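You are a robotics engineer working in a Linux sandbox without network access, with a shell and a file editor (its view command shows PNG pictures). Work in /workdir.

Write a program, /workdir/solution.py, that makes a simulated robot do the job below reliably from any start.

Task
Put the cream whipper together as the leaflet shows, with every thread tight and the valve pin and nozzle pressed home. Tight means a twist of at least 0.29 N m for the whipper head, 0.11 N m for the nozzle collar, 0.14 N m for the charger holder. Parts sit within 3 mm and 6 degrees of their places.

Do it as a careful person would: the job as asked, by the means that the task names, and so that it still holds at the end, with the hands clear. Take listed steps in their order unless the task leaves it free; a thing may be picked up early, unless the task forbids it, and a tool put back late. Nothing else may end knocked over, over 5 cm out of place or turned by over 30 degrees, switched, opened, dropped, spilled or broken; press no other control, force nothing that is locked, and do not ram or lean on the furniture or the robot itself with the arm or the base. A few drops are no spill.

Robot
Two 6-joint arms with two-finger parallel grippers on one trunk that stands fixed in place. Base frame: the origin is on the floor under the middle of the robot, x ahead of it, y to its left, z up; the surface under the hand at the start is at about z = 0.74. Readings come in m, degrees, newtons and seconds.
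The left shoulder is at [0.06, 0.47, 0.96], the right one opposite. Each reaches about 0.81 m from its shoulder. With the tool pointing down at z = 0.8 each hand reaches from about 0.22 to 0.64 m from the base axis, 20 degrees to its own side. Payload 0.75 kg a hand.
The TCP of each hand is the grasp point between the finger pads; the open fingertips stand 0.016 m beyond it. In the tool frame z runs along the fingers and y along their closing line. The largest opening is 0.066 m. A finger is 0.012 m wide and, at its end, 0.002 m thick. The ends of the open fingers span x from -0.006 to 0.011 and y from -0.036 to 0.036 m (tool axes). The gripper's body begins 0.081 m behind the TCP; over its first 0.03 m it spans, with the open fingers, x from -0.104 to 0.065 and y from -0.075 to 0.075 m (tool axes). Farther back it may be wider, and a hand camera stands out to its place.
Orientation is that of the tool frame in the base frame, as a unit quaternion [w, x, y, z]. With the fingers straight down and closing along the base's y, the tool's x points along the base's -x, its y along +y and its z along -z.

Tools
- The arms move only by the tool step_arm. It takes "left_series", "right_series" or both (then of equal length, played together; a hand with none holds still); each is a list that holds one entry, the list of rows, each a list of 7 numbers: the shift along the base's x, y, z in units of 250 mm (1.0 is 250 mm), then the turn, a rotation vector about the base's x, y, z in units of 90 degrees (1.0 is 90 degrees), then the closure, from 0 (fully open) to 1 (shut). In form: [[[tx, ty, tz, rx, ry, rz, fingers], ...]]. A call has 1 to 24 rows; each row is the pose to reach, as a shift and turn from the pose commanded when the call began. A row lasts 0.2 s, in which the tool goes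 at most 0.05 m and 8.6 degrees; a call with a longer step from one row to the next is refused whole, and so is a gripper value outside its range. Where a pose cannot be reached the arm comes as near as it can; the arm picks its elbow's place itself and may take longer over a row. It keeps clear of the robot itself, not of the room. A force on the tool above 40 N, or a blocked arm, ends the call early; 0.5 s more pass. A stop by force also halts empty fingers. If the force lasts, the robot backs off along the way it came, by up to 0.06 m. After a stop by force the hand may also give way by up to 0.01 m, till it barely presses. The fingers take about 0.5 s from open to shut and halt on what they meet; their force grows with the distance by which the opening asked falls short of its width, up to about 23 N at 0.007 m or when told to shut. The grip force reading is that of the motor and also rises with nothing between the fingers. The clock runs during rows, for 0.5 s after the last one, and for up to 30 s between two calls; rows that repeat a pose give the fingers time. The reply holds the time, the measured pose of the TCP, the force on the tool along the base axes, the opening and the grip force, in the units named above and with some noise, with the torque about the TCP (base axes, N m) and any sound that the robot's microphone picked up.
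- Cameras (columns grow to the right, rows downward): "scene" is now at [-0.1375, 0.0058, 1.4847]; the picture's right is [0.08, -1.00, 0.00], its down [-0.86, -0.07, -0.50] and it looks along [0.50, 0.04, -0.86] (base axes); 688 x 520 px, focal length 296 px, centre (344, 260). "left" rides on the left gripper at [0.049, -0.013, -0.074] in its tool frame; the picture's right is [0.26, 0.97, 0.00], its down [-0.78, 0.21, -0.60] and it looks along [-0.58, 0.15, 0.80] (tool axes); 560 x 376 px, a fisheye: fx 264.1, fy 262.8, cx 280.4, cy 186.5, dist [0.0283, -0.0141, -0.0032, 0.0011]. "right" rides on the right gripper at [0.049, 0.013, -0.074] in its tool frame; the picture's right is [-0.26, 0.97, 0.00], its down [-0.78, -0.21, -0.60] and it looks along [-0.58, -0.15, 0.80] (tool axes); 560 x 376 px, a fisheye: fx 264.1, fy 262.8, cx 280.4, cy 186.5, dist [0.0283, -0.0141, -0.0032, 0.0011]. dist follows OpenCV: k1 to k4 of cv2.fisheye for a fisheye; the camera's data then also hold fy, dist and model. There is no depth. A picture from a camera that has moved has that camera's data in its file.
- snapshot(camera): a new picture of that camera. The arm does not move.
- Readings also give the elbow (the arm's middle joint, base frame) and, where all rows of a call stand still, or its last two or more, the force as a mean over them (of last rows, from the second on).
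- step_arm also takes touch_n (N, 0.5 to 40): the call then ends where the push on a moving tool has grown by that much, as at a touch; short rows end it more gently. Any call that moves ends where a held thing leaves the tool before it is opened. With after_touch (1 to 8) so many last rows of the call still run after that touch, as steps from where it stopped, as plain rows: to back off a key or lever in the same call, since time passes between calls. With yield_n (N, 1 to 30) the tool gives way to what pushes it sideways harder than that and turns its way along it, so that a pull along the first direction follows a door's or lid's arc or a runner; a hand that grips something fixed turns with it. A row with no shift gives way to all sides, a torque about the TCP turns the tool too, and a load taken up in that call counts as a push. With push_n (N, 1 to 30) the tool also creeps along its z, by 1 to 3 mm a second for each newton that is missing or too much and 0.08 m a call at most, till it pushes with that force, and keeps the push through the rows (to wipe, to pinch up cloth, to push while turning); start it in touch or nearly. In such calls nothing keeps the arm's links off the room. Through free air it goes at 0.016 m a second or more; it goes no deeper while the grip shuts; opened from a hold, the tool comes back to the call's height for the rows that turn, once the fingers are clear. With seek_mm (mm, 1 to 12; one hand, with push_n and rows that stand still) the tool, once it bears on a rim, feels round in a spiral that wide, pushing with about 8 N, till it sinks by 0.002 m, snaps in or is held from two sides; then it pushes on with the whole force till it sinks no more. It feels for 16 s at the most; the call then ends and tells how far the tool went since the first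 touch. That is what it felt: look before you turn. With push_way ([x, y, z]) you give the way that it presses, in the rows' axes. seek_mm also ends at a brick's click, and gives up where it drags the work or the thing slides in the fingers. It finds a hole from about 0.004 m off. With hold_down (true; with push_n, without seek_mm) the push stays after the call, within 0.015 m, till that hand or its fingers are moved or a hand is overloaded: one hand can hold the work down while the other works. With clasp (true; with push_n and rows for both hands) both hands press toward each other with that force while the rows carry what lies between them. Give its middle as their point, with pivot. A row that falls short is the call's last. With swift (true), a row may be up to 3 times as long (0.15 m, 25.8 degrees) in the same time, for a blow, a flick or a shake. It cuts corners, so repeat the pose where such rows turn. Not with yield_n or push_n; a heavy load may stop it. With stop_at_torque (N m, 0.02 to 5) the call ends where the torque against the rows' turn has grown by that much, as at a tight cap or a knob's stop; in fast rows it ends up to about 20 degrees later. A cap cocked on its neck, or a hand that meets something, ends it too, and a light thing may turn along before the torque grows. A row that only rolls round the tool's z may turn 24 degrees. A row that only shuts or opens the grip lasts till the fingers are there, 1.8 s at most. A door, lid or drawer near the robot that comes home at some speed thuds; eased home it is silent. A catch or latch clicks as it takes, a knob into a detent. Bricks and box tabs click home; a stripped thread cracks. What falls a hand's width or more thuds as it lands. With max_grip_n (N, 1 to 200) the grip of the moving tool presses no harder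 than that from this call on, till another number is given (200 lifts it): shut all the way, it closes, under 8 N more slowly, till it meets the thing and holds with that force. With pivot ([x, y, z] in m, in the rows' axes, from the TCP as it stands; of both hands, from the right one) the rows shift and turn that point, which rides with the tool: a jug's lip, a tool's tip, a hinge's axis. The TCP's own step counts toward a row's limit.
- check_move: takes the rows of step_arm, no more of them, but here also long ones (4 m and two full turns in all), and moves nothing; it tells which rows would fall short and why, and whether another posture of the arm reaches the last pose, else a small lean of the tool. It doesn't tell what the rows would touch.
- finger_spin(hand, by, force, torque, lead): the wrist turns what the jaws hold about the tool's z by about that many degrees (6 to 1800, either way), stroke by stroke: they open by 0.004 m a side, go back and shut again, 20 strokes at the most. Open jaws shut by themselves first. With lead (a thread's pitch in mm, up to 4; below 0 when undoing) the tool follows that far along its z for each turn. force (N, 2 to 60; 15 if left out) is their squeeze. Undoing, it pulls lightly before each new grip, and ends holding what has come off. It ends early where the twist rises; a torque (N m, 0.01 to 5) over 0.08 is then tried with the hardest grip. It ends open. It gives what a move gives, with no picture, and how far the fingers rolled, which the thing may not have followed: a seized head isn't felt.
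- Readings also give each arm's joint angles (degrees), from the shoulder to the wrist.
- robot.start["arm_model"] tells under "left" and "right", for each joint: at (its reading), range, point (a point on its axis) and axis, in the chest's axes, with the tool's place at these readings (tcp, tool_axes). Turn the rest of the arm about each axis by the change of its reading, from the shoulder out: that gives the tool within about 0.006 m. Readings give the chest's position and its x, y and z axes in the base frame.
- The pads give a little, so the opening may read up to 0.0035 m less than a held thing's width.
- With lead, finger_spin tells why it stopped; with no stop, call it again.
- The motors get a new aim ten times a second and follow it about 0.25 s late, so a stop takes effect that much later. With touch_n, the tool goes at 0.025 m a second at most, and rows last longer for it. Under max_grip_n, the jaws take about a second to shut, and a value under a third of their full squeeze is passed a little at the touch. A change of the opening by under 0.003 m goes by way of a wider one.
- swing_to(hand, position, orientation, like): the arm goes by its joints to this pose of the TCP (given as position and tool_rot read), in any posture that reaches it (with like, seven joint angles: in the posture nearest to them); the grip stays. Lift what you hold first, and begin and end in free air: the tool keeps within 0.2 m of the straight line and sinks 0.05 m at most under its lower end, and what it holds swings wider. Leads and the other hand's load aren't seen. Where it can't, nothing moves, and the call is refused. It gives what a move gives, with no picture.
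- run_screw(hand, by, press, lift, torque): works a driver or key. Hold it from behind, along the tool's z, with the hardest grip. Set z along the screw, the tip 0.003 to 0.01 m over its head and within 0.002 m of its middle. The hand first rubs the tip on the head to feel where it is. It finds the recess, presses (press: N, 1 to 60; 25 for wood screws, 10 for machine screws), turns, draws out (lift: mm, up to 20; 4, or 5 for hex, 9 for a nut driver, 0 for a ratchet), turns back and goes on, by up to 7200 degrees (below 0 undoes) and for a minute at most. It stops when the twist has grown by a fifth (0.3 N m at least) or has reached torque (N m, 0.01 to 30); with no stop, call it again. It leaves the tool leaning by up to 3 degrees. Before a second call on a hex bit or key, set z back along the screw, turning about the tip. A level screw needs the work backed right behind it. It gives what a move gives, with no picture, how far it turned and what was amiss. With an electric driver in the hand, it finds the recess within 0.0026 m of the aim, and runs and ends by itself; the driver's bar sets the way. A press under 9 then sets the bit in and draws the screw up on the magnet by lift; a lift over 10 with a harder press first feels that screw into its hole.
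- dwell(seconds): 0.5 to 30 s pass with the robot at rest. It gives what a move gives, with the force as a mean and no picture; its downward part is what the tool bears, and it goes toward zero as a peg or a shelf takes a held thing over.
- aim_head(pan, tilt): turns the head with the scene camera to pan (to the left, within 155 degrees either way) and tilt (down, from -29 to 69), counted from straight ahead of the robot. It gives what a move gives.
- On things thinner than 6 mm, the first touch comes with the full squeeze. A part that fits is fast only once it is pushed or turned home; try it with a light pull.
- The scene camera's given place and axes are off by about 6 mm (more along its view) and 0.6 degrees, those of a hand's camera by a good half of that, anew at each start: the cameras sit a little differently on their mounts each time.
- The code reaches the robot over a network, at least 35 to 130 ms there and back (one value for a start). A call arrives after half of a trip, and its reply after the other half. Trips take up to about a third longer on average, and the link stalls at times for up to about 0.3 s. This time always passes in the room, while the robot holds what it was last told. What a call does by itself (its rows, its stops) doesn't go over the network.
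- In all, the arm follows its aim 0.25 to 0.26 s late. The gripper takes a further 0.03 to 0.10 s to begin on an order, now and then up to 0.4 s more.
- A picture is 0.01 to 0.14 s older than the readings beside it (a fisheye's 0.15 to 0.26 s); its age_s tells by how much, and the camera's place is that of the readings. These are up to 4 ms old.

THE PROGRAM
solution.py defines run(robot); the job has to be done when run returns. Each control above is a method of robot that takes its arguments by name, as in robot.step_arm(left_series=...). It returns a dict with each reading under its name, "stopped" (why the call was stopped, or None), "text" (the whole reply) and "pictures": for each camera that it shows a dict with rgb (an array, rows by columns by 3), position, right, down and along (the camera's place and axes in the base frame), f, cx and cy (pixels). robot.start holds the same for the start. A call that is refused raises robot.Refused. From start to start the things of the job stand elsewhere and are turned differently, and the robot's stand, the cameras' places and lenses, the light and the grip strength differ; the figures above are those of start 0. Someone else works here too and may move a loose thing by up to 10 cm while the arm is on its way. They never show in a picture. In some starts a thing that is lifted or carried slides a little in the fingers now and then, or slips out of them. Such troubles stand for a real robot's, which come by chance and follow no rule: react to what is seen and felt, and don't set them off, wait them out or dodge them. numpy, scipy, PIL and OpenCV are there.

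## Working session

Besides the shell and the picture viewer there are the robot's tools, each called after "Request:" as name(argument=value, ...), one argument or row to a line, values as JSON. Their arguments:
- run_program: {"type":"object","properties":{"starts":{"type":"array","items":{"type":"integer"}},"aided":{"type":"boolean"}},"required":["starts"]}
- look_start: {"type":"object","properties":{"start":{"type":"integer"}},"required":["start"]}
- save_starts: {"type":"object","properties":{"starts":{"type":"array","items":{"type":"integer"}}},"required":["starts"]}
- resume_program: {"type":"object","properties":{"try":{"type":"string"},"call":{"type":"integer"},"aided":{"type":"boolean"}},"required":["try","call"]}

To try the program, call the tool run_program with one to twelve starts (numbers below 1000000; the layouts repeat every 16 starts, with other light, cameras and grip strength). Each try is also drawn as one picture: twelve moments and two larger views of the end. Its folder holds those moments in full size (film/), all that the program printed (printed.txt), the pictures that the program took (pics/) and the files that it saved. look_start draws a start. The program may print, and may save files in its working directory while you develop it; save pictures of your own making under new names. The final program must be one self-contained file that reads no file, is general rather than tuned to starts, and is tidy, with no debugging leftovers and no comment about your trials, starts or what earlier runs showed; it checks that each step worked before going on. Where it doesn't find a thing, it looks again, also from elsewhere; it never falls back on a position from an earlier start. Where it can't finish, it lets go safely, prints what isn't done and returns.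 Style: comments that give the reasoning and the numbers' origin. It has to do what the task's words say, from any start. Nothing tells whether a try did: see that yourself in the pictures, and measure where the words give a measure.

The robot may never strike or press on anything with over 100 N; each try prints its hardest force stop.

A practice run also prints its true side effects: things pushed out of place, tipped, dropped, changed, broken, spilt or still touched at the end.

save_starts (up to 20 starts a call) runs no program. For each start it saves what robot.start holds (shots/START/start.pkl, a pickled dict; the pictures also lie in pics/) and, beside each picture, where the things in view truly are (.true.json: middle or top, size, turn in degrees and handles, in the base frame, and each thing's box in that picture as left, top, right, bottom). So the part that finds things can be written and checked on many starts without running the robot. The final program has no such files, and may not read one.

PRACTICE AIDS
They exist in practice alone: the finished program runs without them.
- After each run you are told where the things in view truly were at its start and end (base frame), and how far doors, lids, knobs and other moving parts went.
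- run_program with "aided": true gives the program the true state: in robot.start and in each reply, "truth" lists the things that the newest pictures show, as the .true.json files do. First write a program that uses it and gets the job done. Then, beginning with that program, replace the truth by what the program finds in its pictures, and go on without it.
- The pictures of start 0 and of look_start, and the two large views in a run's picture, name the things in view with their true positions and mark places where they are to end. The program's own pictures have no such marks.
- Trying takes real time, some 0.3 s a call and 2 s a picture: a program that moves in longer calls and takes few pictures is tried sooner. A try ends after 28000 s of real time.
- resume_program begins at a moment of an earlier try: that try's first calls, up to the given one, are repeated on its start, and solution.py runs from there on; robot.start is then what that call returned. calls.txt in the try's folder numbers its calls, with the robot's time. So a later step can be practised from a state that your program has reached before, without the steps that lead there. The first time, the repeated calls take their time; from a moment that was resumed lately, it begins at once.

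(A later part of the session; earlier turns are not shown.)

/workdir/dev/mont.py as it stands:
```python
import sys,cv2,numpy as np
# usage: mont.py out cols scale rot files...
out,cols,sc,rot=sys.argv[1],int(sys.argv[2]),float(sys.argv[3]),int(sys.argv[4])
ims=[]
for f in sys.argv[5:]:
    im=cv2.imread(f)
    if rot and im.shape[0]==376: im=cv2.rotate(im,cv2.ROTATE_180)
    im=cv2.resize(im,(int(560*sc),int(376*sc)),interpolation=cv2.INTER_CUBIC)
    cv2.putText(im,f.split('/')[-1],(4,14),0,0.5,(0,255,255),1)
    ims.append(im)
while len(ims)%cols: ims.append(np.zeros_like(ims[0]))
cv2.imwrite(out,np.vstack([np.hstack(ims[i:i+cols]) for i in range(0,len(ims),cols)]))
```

View /workdir/pics/a.png

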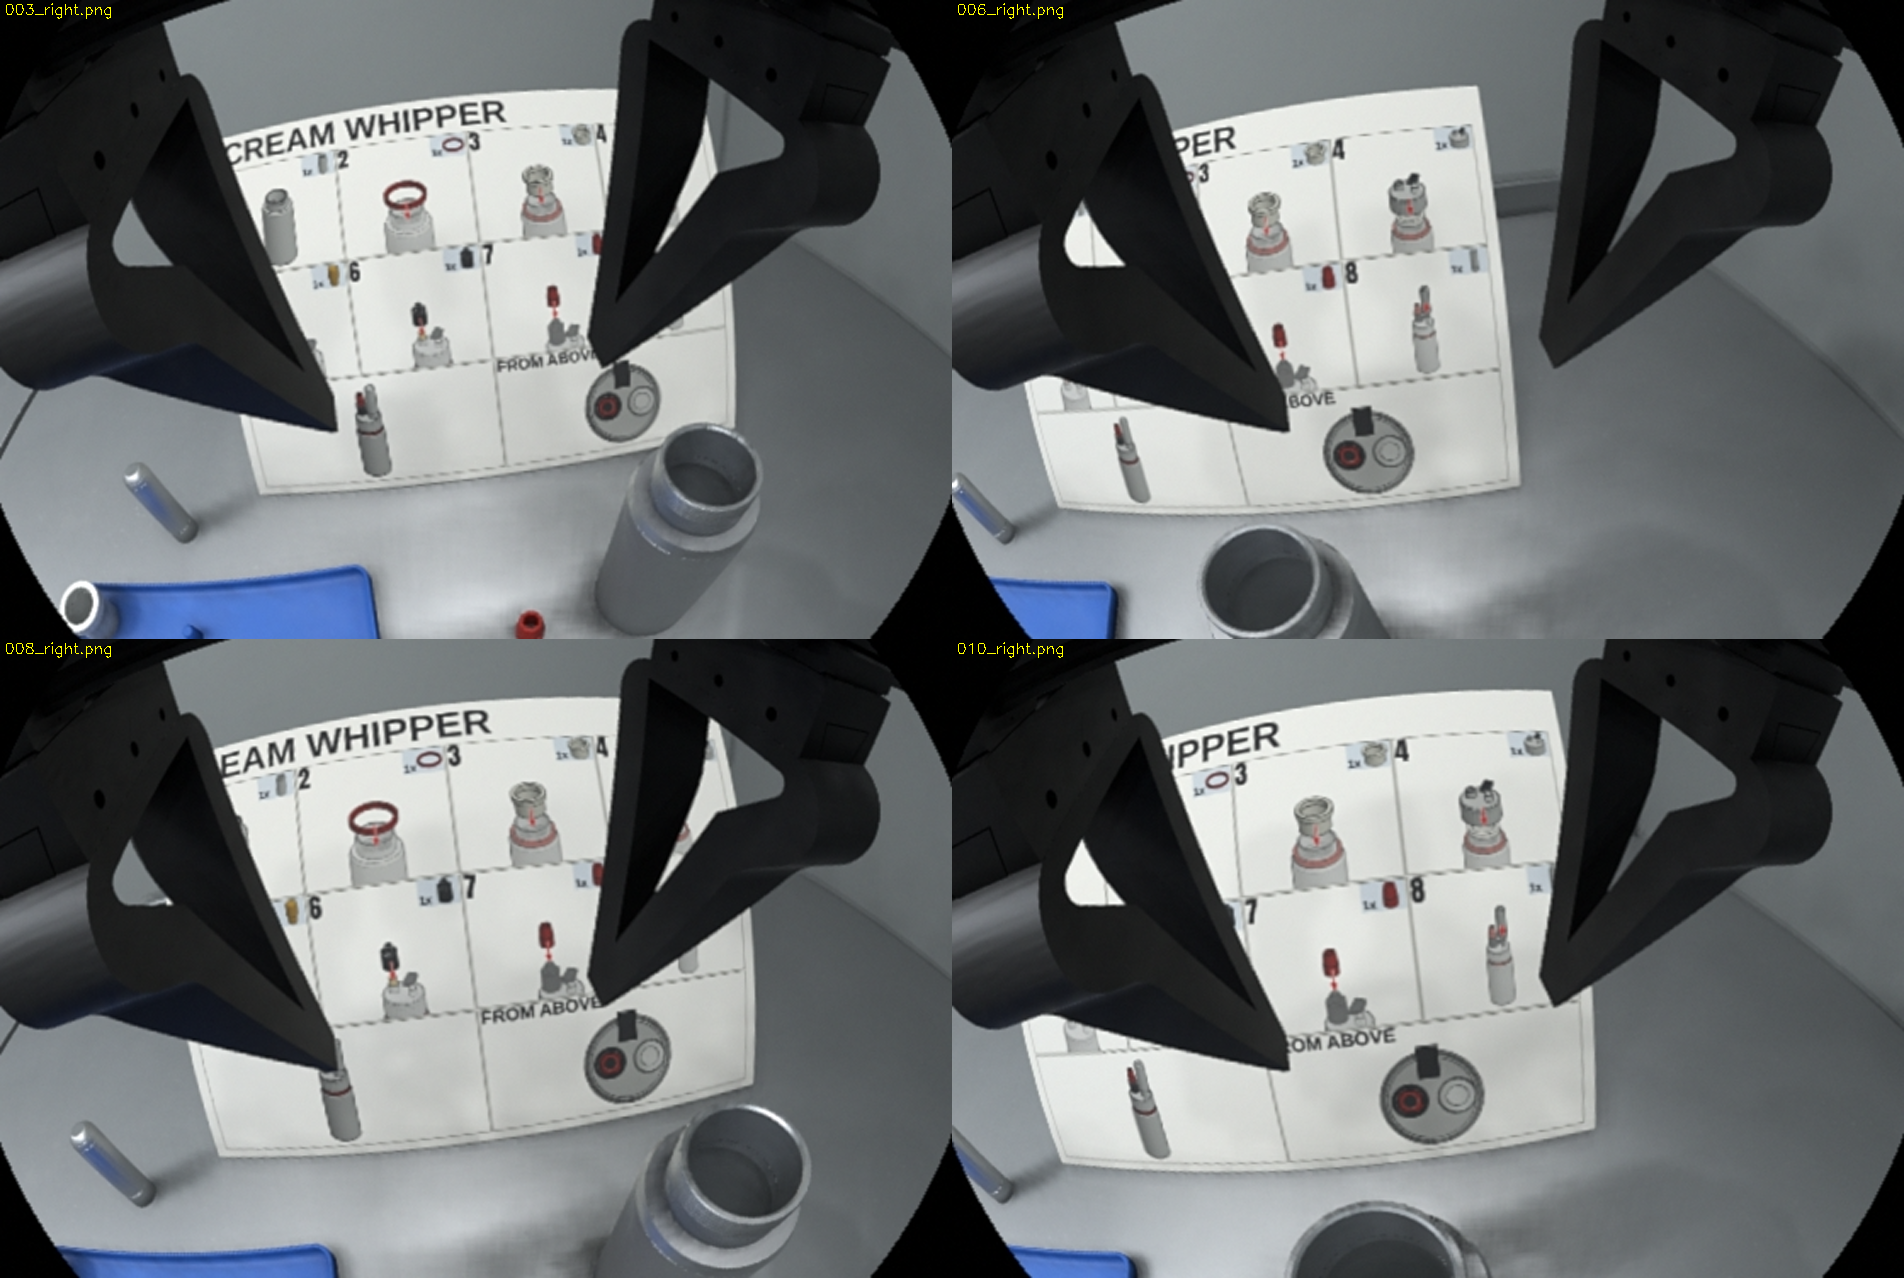

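View /workdir/pics/b.png

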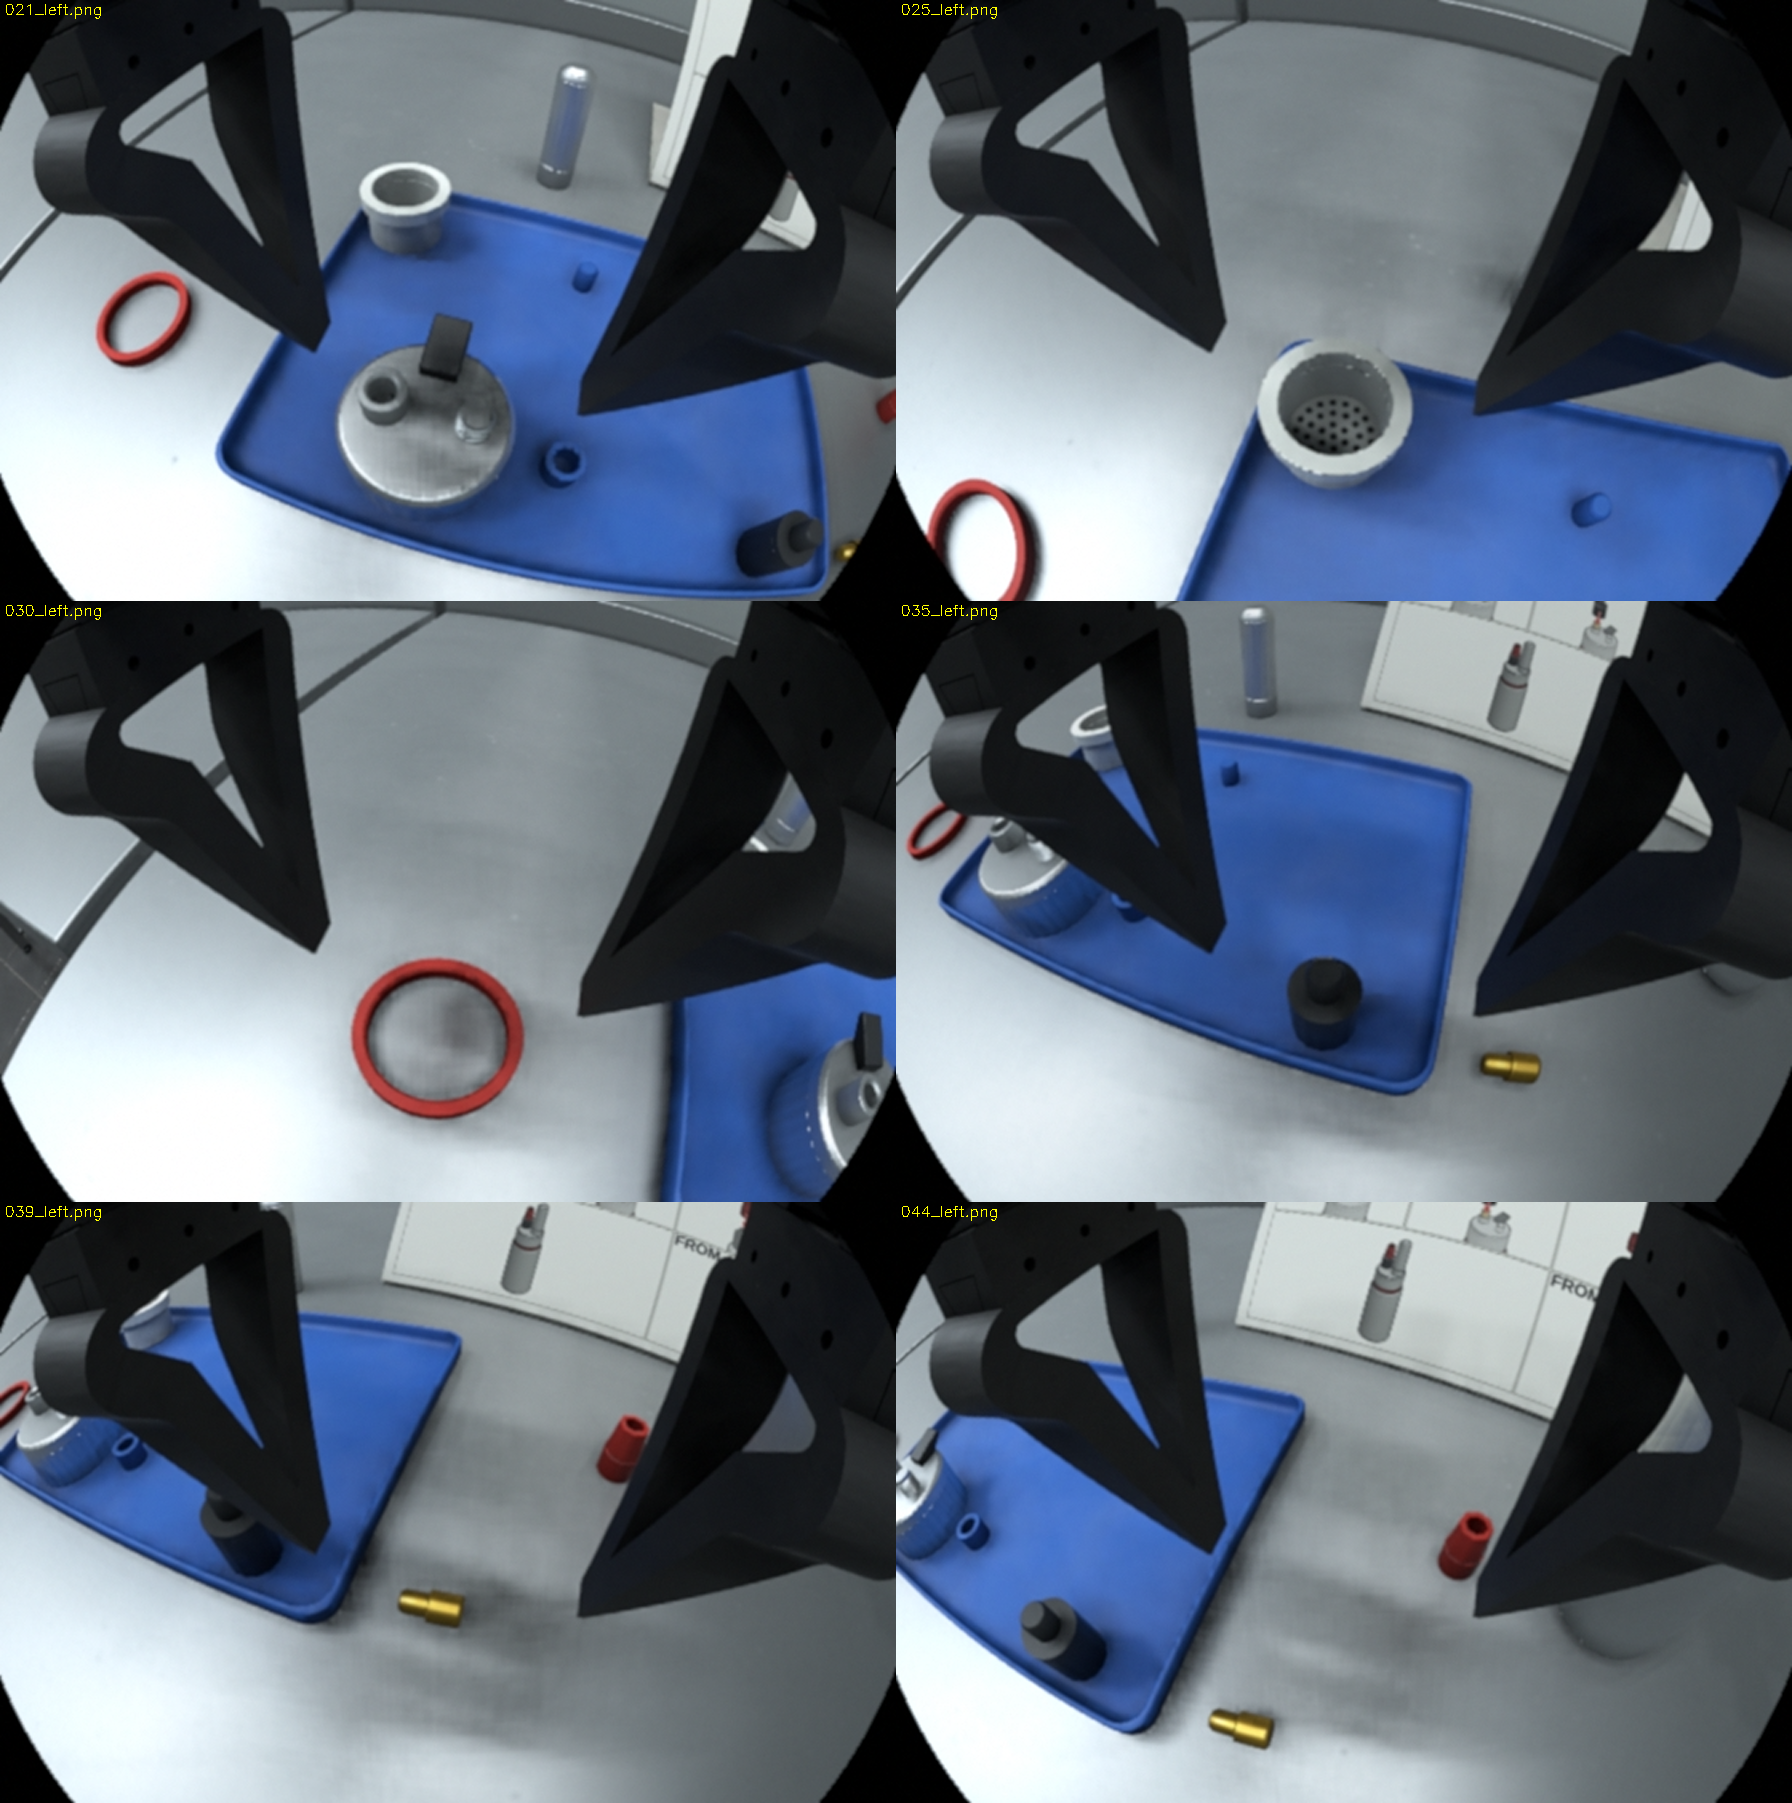

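```bash
cd /workdir
cat > dev/kin.py <<'E'
import numpy as np, cv2, pickle, time
from scipy.spatial.transform import Rotation as Rot
def qR(q): return Rot.from_quat([q[1],q[2],q[3],q[0]]).as_matrix()
def Rq(R):
    x,y,z,w=Rot.from_matrix(R).as_quat(); return [float(w),float(x),float(y),float(z)]
DOWN=np.diag([-1.,1.,-1.])
def rot(ax,deg):
    a=np.array(ax,float); return Rot.from_rotvec(a/np.linalg.norm(a)*np.radians(deg)).as_matrix()
def Rz(d): return rot([0,0,1],d)
def Ry(d): return rot([0,1,0],d)
def Rx(d): return rot([1,0,0],d)
SH={'left':np.array([0.06,0.47,0.96]),'right':np.array([0.06,-0.47,0.96])}
def ik(h,p,R):
    W=np.array(p)-0.1997*R[:,2]-SH[h]
    phi=np.degrees(np.arctan2(W[1],W[0])); r=np.hypot(W[0],W[1]); d=np.linalg.norm(W)
    a,b=0.3058,0.3
    c=(d*d-a*a-b*b)/(2*a*b)
    if c>1: return None
    e=np.arccos(c); up=np.degrees(np.arctan2(r,W[2])-np.arctan2(b*np.sin(e),a+b*np.cos(e)))
    q2=up-11.3; q4=np.degrees(e)+11.3
    M=(Rz(phi)@Ry(q2+q4)).T@R
    q6=np.degrees(np.arccos(np.clip(M[2,2],-1,1))); q5=np.degrees(np.arctan2(M[1,2],M[0,2]))
    q7=np.degrees(np.arctan2(M[2,1],-M[2,0]))
    s=1 if h=='right' else -1
    return np.array([s*phi,q2,q4,s*q5,q6,s*q7])
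def ok(h,p,R):
    q=ik(h,p,R)
    return q is not None and q[1]<68 and q[2]>20 and abs(q[3])<170 and q[4]<124 and abs(q[5])<172
class B:
    def __init__(s,robot):
        s.r=robot; s.last=dict(robot.start); s.log=[dict(name='start',r=robot.start,st=s.st())]
        s.g={'left':0.,'right':0.}
    def st(s): return {k:v for k,v in s.last.items() if k not in('pictures','text','truth')}
    def pose(s,h): return np.array(s.last[h+'_position']),qR(s.last[h+'_tool_rot'])
    def rec(s,name,r,**k):
        s.last={**s.last,**r}
        s.log.append(dict(name=name,r=r,st=s.st(),**k)); return r
    def rel(s,h,d=(0,0,0),rv=(0,0,0),g=None,v=0.04,w=8.,hold=0,**kw):
        if g is not None: s.g[h]=g
        d=np.array(d,float); rv=np.array(rv,float)
        n=int(max(1,np.ceil(np.linalg.norm(d)/v),np.ceil(np.degrees(np.linalg.norm(rv))/w)))
        done=0
        while done<n:
            k=min(24-hold,n-done)
            rows=[list(d/n*(i+1)/0.25)+list(rv/n*(i+1)/(np.pi/2))+[s.g[h]] for i in range(k)]
            done+=k
            if done==n: rows+=[rows[-1]]*hold
            r=s.r.step_arm(**{h+'_series':[[[float(x) for x in q] for q in rows]]},**kw)
            s.rec('move',r,d=d,rv=rv,h=h)
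            ex=[l for l in r['text'].split('\n') if not l.startswith(('left_','right_','time_s','chest','head pan')) and 'joints allow' not in l]
            if ex: print('  NOTE',ex)
            if r['stopped']: print('  STOPPED',r['stopped']); break
        return r
    def move(s,h,p=None,R=None,**kw):
        p0,R0=s.pose(h)
        p=p0 if p is None else np.array(p,float); R=R0 if R is None else R
        q0,q1=ik(h,p0,R0),ik(h,p,R)
        if q0 is not None and q1 is not None and abs(q1[5]-q0[5])>100:
            sg=1 if h=='right' else -1
            dq=sg*(q1[5]-q0[5])
            s.rel(h,rv=R0[:,2]*np.radians(dq),w=22); p0,R0=s.pose(h)
        return s.rel(h,p-p0,Rot.from_matrix(R@R0.T).as_rotvec(),**kw)
    def fine(s,h,p,R,n=3,tol=0.0006,**kw):
        for i in range(n):
            r=s.move(h,p,R,**kw)
            p0,R0=s.pose(h)
            if np.linalg.norm(p0-p)<tol and Rot.from_matrix(R@R0.T).magnitude()<0.008: break
        return r
    def snap(s,c,tag='',wait=0):
        if wait: s.rec('dwell',s.r.dwell(seconds=wait))
        r=s.r.snapshot(camera=c); s.rec('snap',r,tag=tag,cam=c); return r
    def truth(s):
        d={}
        for e in s.log:
            for t in e['r'].get('truth',[]) or []: d[t['name']]=t
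        return d
    def save(s): pickle.dump(s.log,open('log.pkl','wb'))
E
python3 - <<'E'
import sys; sys.path.insert(0,'/workdir/dev')
from kin import *
L=pickle.load(open('/workdir/runs/002_start0/log.pkl','rb'))
for e in L[:12:2]+L[-3:]:
    r=e['r']
    if 'left_position' in r:
        for h in('left','right'): print(h,np.round(ik(h,r[h+'_position'],qR(r[h+'_tool_rot'])),1),r[h+'_joint angles'])
for z in (0.75,0.8,0.85,0.9,0.95,1.0,1.05):
    print(z,[max([r for r in np.arange(.3,.8,.002) if ok('right',[0.06+r,-0.47,z],Ry(-t)@DOWN)]).round(3) for t in (0,10,20,30,45,60,90)])
E
cat > dev/p2.py <<'E'
def run(robot):
    b=B(robot); rng=np.random.default_rng(1)
    T=b.truth(); c=np.array(T['cream whipper parts tray']['centre'])
    b.move('right',[0.25,-0.35,1.05],DOWN); b.move('left',[0.25,0.35,1.05],DOWN)
    b.snap('scene',wait=0.5)
    for h in('left','right'):
        n=0; poses=[]
        while len(poses)<22:
            yaw=rng.uniform(-170,100) if h=='left' else rng.uniform(-10,150)
            z=rng.uniform(0.87,1.02) if h=='left' else rng.uniform(0.94,1.03)
            k=(z-0.74+0.07)*rng.uniform(0.2,0.9)
            p=np.array([c[0]-k*np.cos(np.radians(yaw)),c[1]-k*np.sin(np.radians(yaw)),z])+np.r_[rng.normal(0,0.04,2),0]
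            R=Rz(yaw)@Ry(rng.uniform(-20,20))@Rx(rng.uniform(-15,15))@DOWN
            if ok(h,p,R) and 0.2<p[0]<0.52 and (p[1]>0.02 or z>0.94) : poses.append((yaw,p,R))
        poses.sort(key=lambda a:a[0])
        for yaw,p,R in poses:
            b.move(h,p,R,hold=2); b.snap(h,'cal')
            print(h,np.round((b.pose(h)[0]-p)*1000,1),np.round(np.degrees(Rot.from_matrix(b.pose(h)[1]@R.T).as_rotvec()),2))
        # same pose from six sides
        p=np.array([0.33,0.16,0.92]) if h=='left' else np.array([0.33,-0.02,0.96])
        R=DOWN if h=='left' else Rz(50)@DOWN
        for d in([.02,0,0],[-.02,0,0],[0,.02,0],[0,-.02,0],[0,0,.02],[0,0,-.02]):
            b.move(h,p+d,R); b.fine(h,p,R,hold=2); b.snap(h,'rep')
            print('rep',h,np.round((b.pose(h)[0]-p)*1000,1),np.round(np.degrees(Rot.from_matrix(b.pose(h)[1]@R.T).as_rotvec()),2))
        for g in (0.3,0.6,0.8,1.0,0.0):
            b.rel(h,g=g,hold=3); b.snap(h,'fing'); print(g,b.last[h+'_gripper_width'],b.last[h+'_grasp_force'])
        b.move(h,[0.25,0.35 if h=='left' else -0.35,1.05],DOWN)
    b.save()
E
cat dev/kin.py dev/p2.py > solution.py
```

```text
left [3.940e+01 2.000e-01 1.011e+02 1.000e-01 8.000e+01 3.930e+01] [39.4, 0.3, 0.0, 101.1, 0.1, 80.0, 39.3]
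right [51.1 11.4 75.8 -0.  93.4 50.9] [51.1, 11.5, 0.0, 75.7, 0.0, 93.5, 50.7]
left [51.8 63.3 30.2 -0.1 86.  51.7] [51.8, 63.7, 0.0, 29.4, 0.0, 86.5, 51.7]
right [ 30.2 -16.8 113.7   3.1  87.8  29.8] [30.2, -16.7, 0.0, 113.7, 3.2, 87.8, 29.8]
left [51.8 67.6 14.9 -0.  98.6 51.8] [51.8, 67.5, 0.0, 15.2, 0.0, 98.4, 51.8]
right [ 30.2 -16.8 113.8   3.1  87.8  29.9] [30.2, -16.7, 0.0, 113.7, 3.2, 87.8, 29.8]Traceback (most recent call last):
  File "<stdin>", line 9, in <module>
ValueError: max() iterable argument is empty
```

Request:
run_program(
  starts=[0,1,5],
  aided=true,
)

```text
start 0: the program ran to its end; ended at 175 s after 175 calls; force stops 0; side effects: none; picture: runs/003_start0/film.png
truly, at the start (base frame, m): whipper bottle middle [0.48, -0.129, 0.816], turned 88.0 degrees; neck gasket middle [0.418, 0.403, 0.744], turned 1.0 degrees; neck sieve middle [0.521, 0.286, 0.76], turned 78.0 degrees; whipper head middle [0.408, 0.238, 0.766], turned -89.0 degrees; valve pin middle [0.385, 0.015, 0.746], turned 5.0 degrees; nozzle collar middle [0.386, 0.087, 0.763], turned -143.0 degrees; piping nozzle middle [0.48, -0.049, 0.755], turned 19.0 degrees; charger holder middle [0.613, 0.21, 0.783], turned -116.0 degrees; cream whipper parts tray middle [0.46, 0.18, 0.749], turned -90.0 degrees; cream whipper leaflet middle [0.704, -0.086, 0.873], turned -98.0 degrees
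truly, at the end (base frame, m): whipper bottle middle [0.48, -0.129, 0.816], turned 88.0 degrees; neck gasket middle [0.418, 0.403, 0.744], turned 1.0 degrees; neck sieve middle [0.521, 0.286, 0.76], turned 78.0 degrees; whipper head middle [0.408, 0.238, 0.766], turned -89.0 degrees; valve pin middle [0.385, 0.015, 0.746], turned 5.0 degrees; nozzle collar middle [0.386, 0.087, 0.763], turned -143.0 degrees; piping nozzle middle [0.48, -0.049, 0.755], turned 19.0 degrees; charger holder middle [0.613, 0.21, 0.783], turned -116.0 degrees; cream whipper parts tray middle [0.46, 0.18, 0.749], turned -90.0 degrees
3.3 -2.7 -0.8] [-0.62 -0.15 -0.17]
left [ 0.4  0.1 -5.7] [1.21 0.76 0.62]
left [ 2.8 -0.3  3.9] [-0.21 -0.4  -1.2 ]
left [-2.7  1.5  4.7] [ 0.4  -0.16  0.45]
left [ 3.3 -3.  -1.8] [ 0.13  0.1  -0.11]
left [-5.2  5.6 -0.4] [0.51 0.12 0.15]
left [ 3.6 -3.9 -1.3] [-0.07 -0.33  0.41]
left [1.1 1.  3.1] [-0.29  0.18 -0.27]
left [-4.8  3.5 -1.8] [ 0.82  0.04 -0.03]
left [ 5.9 -2.4  1.4] [ 0.34 -0.92  0.29]
left [-7.3  1.5  0.3] [-0.37  0.45  0.  ]
left [ 3.6 -0.9 -8.3] [0.97 0.41 0.02]
left [ 2.7 -2.3  6.2] [-0.31 -0.71 -0.36]
left [-1.7 -0.8  7.4] [ 0.11 -1.11 -0.08]
left [ 0.5  2.  -6.6] [0.31 0.31 0.49]
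left [ 0.6  0.1 -5.8] [ 0.69  0.67 -0.38]
left [-1.7  1.7  4.5] [ 0.24 -0.92  0.46]
left [-0.6  1.   2. ] [-0.04  0.42  0.13]
left [-1.4 -3.7 -9.1] [ 0.55 -0.24 -0.56]
left [ 1.6  5.2 11.5] [-0.56 -0.62  0.64]
left [-0.3 -1.9 -6.9] [ 0.33  0.13 -0.17]
rep left [ 0.  -0.2  1.2] [-0.23  0.    0.  ]
rep left [ 0.5 -0.6 -0.7] [ 0.23  0.23 -0.23]
rep left [ 0.4  0.6 -0.1] [0.34 0.23 0.34]
rep left [-1.   1.1  0.6] [0.11 0.   0.  ]
rep left [ 0.2  0.  -2. ] [0.   0.11 0.11]
rep left [ 0.7 -0.8  0.6] [0.11 0.   0.34]
0.3 0.0458 0.0
0.6 0.0259 0.0
0.8 0.0131 0.0
1.0 0.0 17.8
0.0 0.0661 0.1
right [-0.5 -2.4 -6.6] [-0.58  0.18  0.05]
right [-0.8  1.9 -2. ] [ 0.1   0.17 -0.12]
right [ 2.7  2.4 -9.1] [-0.93  0.73  0.57]
right [-1.8 -0.9  9. ] [ 1.13 -0.17  0.23]
right [ 3.   4.2 -6.3] [-0.54  0.16 -0.26]
right [-1.1 -4.4  2.3] [0.06 0.07 0.12]
right [-0.8  1.9 -3.5] [-0.25 -0.12  0.02]
right [ 0.2 -4.1  8.8] [ 0.78  0.12 -0.21]
right [-0.6  0.1  0.7] [ 0.06  0.04 -0.19]
right [-2.6 -0.1 -1.9] [-0.14 -0.06  0.8 ]
right [ 2.   2.5 -8.4] [-0.76  0.56 -0.39]
right [ 2.6 -0.7  8.6] [ 0.9  -0.48 -0.45]
right [-1.8  2.3 -3.7] [-0.21  0.18  0.6 ]
right [ 4.6  1.5 -1.7] [-0.41 -0.05 -1.02]
right [-4.1 -3.1  7.5] [-0.2  -0.22  1.34]
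right [  0.6  -0.8 -15.2] [-1.21  0.01 -0.78]
right [ 0.3  0.3 12.6] [ 1.28  0.19 -1.12]
right [ 0.2  0.7 -7.7] [-0.85  0.94  1.06]
right [-0.8  1.1 10.2] [ 1.21 -0.08 -0.87]
right [-3.3 -0.5  1.2] [-0.35  0.07  0.32]
right [  2.2   0.5 -13.6] [-0.43  0.76 -0.42]
right [-1.2 -2.6 10.4] [ 0.69 -0.31  0.09]
rep right [-1.6 -0.6  0.8] [-0.1   0.21  0.05]
rep right [ 0.7 -0.4  0. ] [-0.26  0.01  0.05]
rep right [-0.1 -1.1 -0.4] [ 0.05 -0.1   0.16]
rep right [ 0.3  0.1 -1.3] [-0.15  0.06  0.05]
rep right [-1.1 -1.8 -3.7] [-0.81  0.38 -0.1 ]
rep right [0.7 0.1 1.1] [-0.21 -0.1   0.05]
0.3 0.0458 0.0
0.6 0.0257 0.1
0.8 0.013 0.0
1.0 0.0001 18.2
0.0 0.0658 0.0

start 1: the program ran to its end; ended at 169 s after 174 calls; force stops 0; side effects: none; picture: runs/003_start1/film.png
truly, at the start (base frame, m): whipper bottle middle [0.341, -0.13, 0.816], turned 74.0 degrees; neck gasket middle [0.368, 0.174, 0.748], turned 97.0 degrees; neck sieve middle [0.458, 0.22, 0.76], turned -56.0 degrees; whipper head middle [0.441, 0.036, 0.766], turned -134.0 degrees; valve pin middle [0.263, 0.008, 0.751], turned 65.0 degrees; nozzle collar middle [0.539, 0.224, 0.76], turned -19.0 degrees; piping nozzle middle [0.479, -0.192, 0.755], turned -83.0 degrees; charger holder middle [0.281, 0.103, 0.783], turned 51.0 degrees; cream whipper parts tray middle [0.41, 0.13, 0.749], turned -90.0 degrees; cream whipper leaflet middle [0.645, -0.07, 0.873], turned -85.0 degrees
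truly, at the end (base frame, m): whipper bottle middle [0.341, -0.13, 0.816], turned 74.0 degrees; neck gasket middle [0.368, 0.174, 0.748], turned 97.0 degrees; neck sieve middle [0.458, 0.22, 0.76], turned -56.0 degrees; whipper head middle [0.441, 0.036, 0.766], turned -134.0 degrees; valve pin middle [0.263, 0.008, 0.751], turned 65.0 degrees; nozzle collar middle [0.539, 0.224, 0.76], turned -19.0 degrees; piping nozzle middle [0.479, -0.192, 0.755], turned -83.0 degrees; charger holder middle [0.281, 0.103, 0.783], turned 51.0 degrees; cream whipper parts tray middle [0.41, 0.13, 0.749], turned -90.0 degrees
left [  1.1  -2.6 -11.6] [ 1.12  0.68 -0.5 ]
left [ 1.6 -0.5 -0.2] [-0.34  0.3   0.15]
left [0.4 0.2 3.7] [ 1.08 -0.35  0.88]
left [1.7 2.3 6.1] [-1.23 -0.86  0.13]
left [ 0.7 -1.3 -1.7] [ 0.77  0.77 -0.85]
left [-4.7 -0.2  4. ] [ 0.38 -0.32  0.7 ]
left [ 4.9  0.2 -0.5] [ 0.19 -0.47 -0.13]
left [-5.   3.5 -0. ] [ 0.43  0.51 -0.05]
left [ 5.1 -5.8 -0.9] [ 0.05 -0.55  0.59]
left [0.2 1.  2.5] [-0.15 -0.03 -0.44]
left [-4.   3.4 -1.8] [0.61 0.16 0.11]
left [-1.  -2.   0.8] [ 0.14 -0.7  -0.49]
left [ 2.   2.3 -7.9] [1.1  0.73 0.35]
left [ 2.5 -3.8  7.5] [-0.59 -0.4  -0.22]
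left [-1.3  2.8  4.8] [-0.01 -1.21 -0.06]
left [-1.3  1.8 -4.7] [0.15 0.64 0.08]
left [ 3.5 -1.2 -0.3] [ 0.23 -0.83 -0.08]
left [-1.3 -2.3 -7.4] [ 0.91  0.72 -0.12]
left [-2.4  0.8  5.9] [-0.1  -0.85  0.14]
left [ -0.9  -2.8 -12.3] [ 0.58  0.18 -0.34]
left [ 3.   3.1 15.1] [-0.5  -1.04  1.03]
rep left [ 0.3 -0.4  1.4] [-0.23 -0.34  0.11]
rep left [ 0.8  0.1 -0.2] [ 0.   -0.11 -0.11]
rep left [-0.1 -0.2  0.4] [-0.23  0.    0.11]
rep left [-0.2  0.3  0.3] [-0.11  0.   -0.23]
rep left [-0.9 -0.8 -2.5] [ 0.23  0.23 -0.11]
rep left [1.2 0.1 0.3] [0.11 0.11 0.46]
0.3 0.046 0.2
0.6 0.0261 0.0
0.8 0.0128 0.0
1.0 0.0 17.2
0.0 0.0657 0.0
right [-0.5 -6.  -4.6] [-0.61 -0.01  0.12]
right [ 3.3  2.4 -0.6] [ 0.7   0.05 -0.86]
right [ -3.7   4.4 -12.1] [-1.81  0.78  1.  ]
right [1.3 4.4 6.6] [ 0.61 -0.47 -0.58]
right [-0.2 -6.9 10.2] [ 0.95 -0.17  0.02]
right [ -0.1   3.5 -10.2] [-0.93  0.2   0.16]
right [-0.4 -4.5  5.7] [ 0.43 -0.05 -0.02]
right [-0.9  0.2  0.1] [ 0.08 -0.01 -0.61]
right [-1.9  0.9 -3.3] [0.11 0.37 0.76]
right [ 3.7 -1.2  1.6] [-0.26 -0.63 -0.07]
right [ 0.7  3.3 -9. ] [-1.15  1.31 -0.31]
right [-0.2  0.6 -1.2] [-0.13 -0.18  0.62]
right [0.7 1.5 8.5] [ 0.9  -0.64 -0.9 ]
right [-4.8 -4.5  2.8] [-0.35  0.22  0.78]
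right [4.4 3.5 5.9] [ 1.19 -0.65 -0.85]
right [-1.1 -3.4 -7. ] [-0.53  0.75 -0.28]
right [ 0.2  3.1 -4.5] [-1.08  0.05  0.41]
right [-0.4 -2.4  5.6] [ 0.78 -0.17  0.04]
right [ 3.5  2.4 -5.5] [-0.46  0.71 -1.  ]
right [-6.9 -2.5  6. ] [0.24 0.09 0.92]
right [4.4 0.6 2.5] [ 0.14 -0.52 -0.71]
right [ -0.6   2.4 -11. ] [-0.29  0.93  0.73]
rep right [0.6 0.5 3.4] [ 0.51 -0.01 -0.1 ]
rep right [ 0.4 -0.4  0. ] [-0.05  0.1   0.05]
rep right [-0.2  0.3  0.5] [ 0.15 -0.06 -0.1 ]
rep right [-0.5 -0.6  0.1] [-0.2   0.16 -0.31]
rep right [ 0.  -1.  -3.3] [-0.35  0.21 -0.1 ]
rep right [0.7 1.2 2.2] [ 0.2  -0.16  0.05]
0.3 0.046 0.0
0.6 0.0262 0.1
0.8 0.0132 0.2
1.0 0.0003 17.9
0.0 0.0659 0.2

start 5: the program ran to its end; ended at 161 s after 174 calls; force stops 0; side effects: none; picture: runs/003_start5/film.png
truly, at the start (base frame, m): whipper bottle middle [0.438, -0.112, 0.816], turned 180.0 degrees; neck gasket middle [0.37, 0.21, 0.748], turned -90.0 degrees; neck sieve middle [0.294, 0.31, 0.756], turned -98.0 degrees; whipper head middle [0.444, 0.079, 0.766], turned 17.0 degrees; valve pin middle [0.451, -0.18, 0.751], turned 107.0 degrees; nozzle collar middle [0.346, -0.149, 0.76], turned 161.0 degrees; piping nozzle middle [0.479, 0.009, 0.759], turned 71.0 degrees; charger holder middle [0.519, 0.241, 0.783], turned -92.0 degrees; cream whipper parts tray middle [0.41, 0.13, 0.749], turned -90.0 degrees; cream whipper leaflet middle [0.636, -0.044, 0.873], turned -93.0 degrees
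truly, at the end (base frame, m): whipper bottle middle [0.438, -0.112, 0.816], turned 180.0 degrees; neck gasket middle [0.37, 0.21, 0.748], turned -90.0 degrees; neck sieve middle [0.294, 0.31, 0.756], turned -98.0 degrees; whipper head middle [0.444, 0.079, 0.766], turned 17.0 degrees; nozzle collar middle [0.346, -0.149, 0.76], turned 161.0 degrees; piping nozzle middle [0.479, 0.009, 0.759], turned 71.0 degrees; charger holder middle [0.519, 0.241, 0.783], turned -92.0 degrees; cream whipper parts tray middle [0.41, 0.13, 0.749], turned -90.0 degrees
ft [-0.7 -1.4 -8.6] [ 1.19  0.47 -0.36]
left [ 0.4 -1.2 -2.7] [-0.42  0.54  0.02]
left [1.2 0.1 4.5] [ 0.99 -0.68  0.77]
left [0.6 0.4 7.5] [-0.77 -0.71  0.36]
left [ 1.2  0.4 -3.1] [ 0.38  0.65 -0.53]
left [-4.4 -0.3  3.8] [ 0.32 -0.41 -0.03]
left [ 5.1 -0.7 -1.2] [ 0.53 -0.65  0.26]
left [-4.4  3.9 -0.1] [0.1  0.51 0.08]
left [ 3.5 -2.7  0.1] [-0.   -0.26  0.31]
left [ 0.7 -1.6  2.7] [-0.27 -0.23 -0.53]
left [-4.1  5.3 -2.5] [ 0.83  0.29 -0.03]
left [-0.5 -2.5 -0.4] [ 0.   -0.79 -0.24]
left [ 1.7  1.8 -6.4] [1.01 0.88 0.25]
left [ 2.9 -6.1  5. ] [-0.73 -0.57 -0.6 ]
left [-2.   3.6  6.7] [ 0.41 -0.85  0.44]
left [-2.6  1.1 -4.7] [ 0.54  0.31 -0.13]
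left [3.7 0.6 0.3] [-0.16 -0.48  0.23]
left [-0.2 -1.7 -7.5] [ 1.12  0.84 -0.47]
left [-0.9  2.6  5.6] [-0.11 -0.86  0.29]
left [-1.7 -4.9 -7.7] [ 0.03  0.04 -0.53]
left [ 2.6  2.5 11.9] [ 0.07 -1.03  0.97]
rep left [-0.3  0.3 -0.4] [ 0.   -0.46  0.11]
rep left [-0.3 -0.3 -0.2] [ 0.   -0.23  0.11]
rep left [ 0.2 -0.8  0.7] [-0.11  0.11  0.  ]
rep left [ 0.1 -0.2  0.8] [-0.11 -0.23  0.  ]
rep left [ 0.   0.4 -1.9] [-0.11  0.23 -0.11]
rep left [ 0.3 -0.7  0.2] [-0.11 -0.11 -0.11]
0.3 0.0461 0.0
0.6 0.0261 0.0
0.8 0.0131 0.1
1.0 0.0 18.8
0.0 0.0653 0.0
right [-0.9 -6.3 -4.4] [-0.44  0.3  -0.09]
right [ 1.9  4.5 -1.5] [ 0.44  0.16 -0.47]
right [ -3.5   1.9 -10.1] [-1.54  0.78  0.89]
right [2.4 0.6 7.6] [ 0.65 -0.83 -0.68]
right [ 0.1 -2.6  9. ] [ 1.01 -0.04  0.08]
right [ -0.3   2.3 -10.2] [-1.05  0.3  -0.15]
right [-0.3 -5.   4.8] [ 0.58 -0.12  0.05]
right [-0.6  0.6 -0.1] [-0.17 -0.03 -0.5 ]
right [-1.   2.9 -1.8] [-0.2   0.48  0.68]
right [ 1.8 -0.7  0.6] [-0.22 -0.48  0.09]
right [ 1.6  1.4 -9.5] [-0.87  0.84 -0.62]
right [-2.1  1.3 -0.4] [0.13 0.22 0.95]
right [ 2.6 -0.6  8.1] [ 0.89 -0.8  -0.69]
right [-3.4 -3.4  1.8] [-0.47  0.41  0.2 ]
right [3.  2.8 7.4] [ 1.54 -0.72 -0.57]
right [-1.7 -2.2 -5.3] [-0.78  0.7  -0.29]
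right [ 0.2  2.7 -6.2] [-1.21  0.23  0.4 ]
right [-0.8 -1.4  5. ] [ 1.1  -0.18  0.16]
right [ 3.5  1.2 -6.3] [-0.31  0.73 -1.1 ]
right [-3.9 -2.8  3.8] [-0.05 -0.24  0.63]
right [ 2.8 -0.1  3.4] [ 0.12 -0.24 -0.27]
right [-1.7  3.6 -7. ] [-0.14  1.11  0.16]
rep right [ 0.   0.3 -0.2] [-0.15  0.06 -0.2 ]
rep right [ 0.2  0.1 -0.5] [ 0.01  0.26 -0.1 ]
rep right [0.2 0.  2.3] [ 0.15 -0.31 -0.2 ]
rep right [-1.   1.  -0.2] [0.16 0.2  0.31]
rep right [ 0.4  0.2 -2.4] [-0.1  -0.05 -0.1 ]
rep right [2.  1.4 2.8] [ 0.4  -0.32 -0.2 ]
0.3 0.046 0.2
0.6 0.026 0.1
0.8 0.013 0.1
1.0 0.0 19.2
0.0 0.0659 0.1
```

```bash
cd /workdir; cat > dev/cam.py <<'E'
import numpy as np, cv2, pickle
from scipy.spatial.transform import Rotation as Rot
from scipy.ndimage import map_coordinates
class V:
    def __init__(s,pic):
        s.rgb=pic['rgb']; s.f=np.array([pic['f'],pic.get('fy',pic['f'])]); s.c=np.array([pic['cx'],pic['cy']])
        s.k=pic.get('dist') if pic.get('model')=='fisheye' else None
        M=np.array([pic['right'],pic['down'],pic['along']],float).T
        u,_,vt=np.linalg.svd(M); s.R=u@vt; s.t=np.array(pic['position'],float)
        s.R0=s.R.copy(); s.t0=s.t.copy()
    def pc(s,X):
        if s.k is None: return X[...,:2]/np.maximum(X[...,2:],1e-3)*s.f+s.c
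        r=np.hypot(X[...,0],X[...,1])+1e-12; th=np.arctan2(r,X[...,2]); t2=th*th; k=s.k
        td=th*(1+t2*(k[0]+t2*(k[1]+t2*(k[2]+t2*k[3]))))
        return X[...,:2]*(td/r)[...,None]*s.f+s.c
    def proj(s,P): return s.pc((np.asarray(P)-s.t)@s.R)
    def rayc(s,uv):
        m=(np.asarray(uv,float)-s.c)/s.f
        if s.k is None: d=np.concatenate([m,np.ones_like(m[...,:1])],-1); return d/np.linalg.norm(d,axis=-1,keepdims=True)
        td=np.linalg.norm(m,axis=-1)+1e-12; th=td.copy(); k=s.k
        for _ in range(8):
            t2=th*th; th=td/(1+t2*(k[0]+t2*(k[1]+t2*(k[2]+t2*k[3]))))
        return np.concatenate([m*(np.sin(th)/td)[...,None],np.cos(th)[...,None]],-1)
    def ray(s,uv): return s.rayc(uv)@s.R.T
    def onz(s,uv,z):
        d=s.ray(uv); return s.t+d*((z-s.t[2])/d[...,2])[...,None]
    def virt(s,P,half,n=400,up=(0,0,1)):
        z=np.asarray(P)-s.t; D=np.linalg.norm(z); z=z/D
        x=np.cross(z,up); x/=np.linalg.norm(x); y=np.cross(z,x)
        g=np.linspace(-half,half,n); X=np.asarray(P)+g[None,:,None]*x+g[:,None,None]*y
        uv=s.proj(X).astype(np.float32)
        return cv2.remap(s.rgb,uv[...,0],uv[...,1],cv2.INTER_CUBIC),(x,y,g)
def views(path,cam=None,tag=None):
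    L=pickle.load(open(path+'/log.pkl','rb')); out=[]
    for i,e in enumerate(L):
        if e['name']=='snap' and (cam is None or e['cam']==cam) and (tag is None or e['tag']==tag):
            v=V(e['r']['pictures'][e['cam']]); v.e=e; v.i=i; out.append(v)
    T={}
    for e in L:
        for t in e['r'].get('truth',[]) or []: T.setdefault(t['name'],t)
    return out,T
def save(n,im): cv2.imwrite('/workdir/pics/'+n,np.ascontiguousarray(im[...,::-1]))
def grid(ims,cols):
    ims=list(ims)
    while len(ims)%cols: ims.append(np.zeros_like(ims[0]))
    return np.vstack([np.hstack(ims[i:i+cols]) for i in range(0,len(ims),cols)])
E
python3 - <<'E'
import sys; sys.path.insert(0,'/workdir/dev')
from cam import *
vs,T=views('/workdir/runs/003_start0',tag='cal')
ims=[]
for v in vs[::3][:15]:
    im=v.rgb.copy()
    for n,t in T.items():
        u=v.proj(np.array(t['centre'])); cv2.circle(im,tuple(int(x) for x in u),3,(0,255,0),-1)
    c=np.array(T['cream whipper parts tray']['centre'])
    for a in(-1,1):
        for b in(-1,1):
            u=v.proj(c+[a*.095,b*.135,.009]); cv2.circle(im,tuple(int(x) for x in u),3,(255,255,0),-1)
    ims.append(cv2.resize(im[::-1,::-1],None,fx=.8,fy=.8,interpolation=cv2.INTER_AREA))
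save('a.png',grid(ims,4))
E
```

```text
(no output)
```

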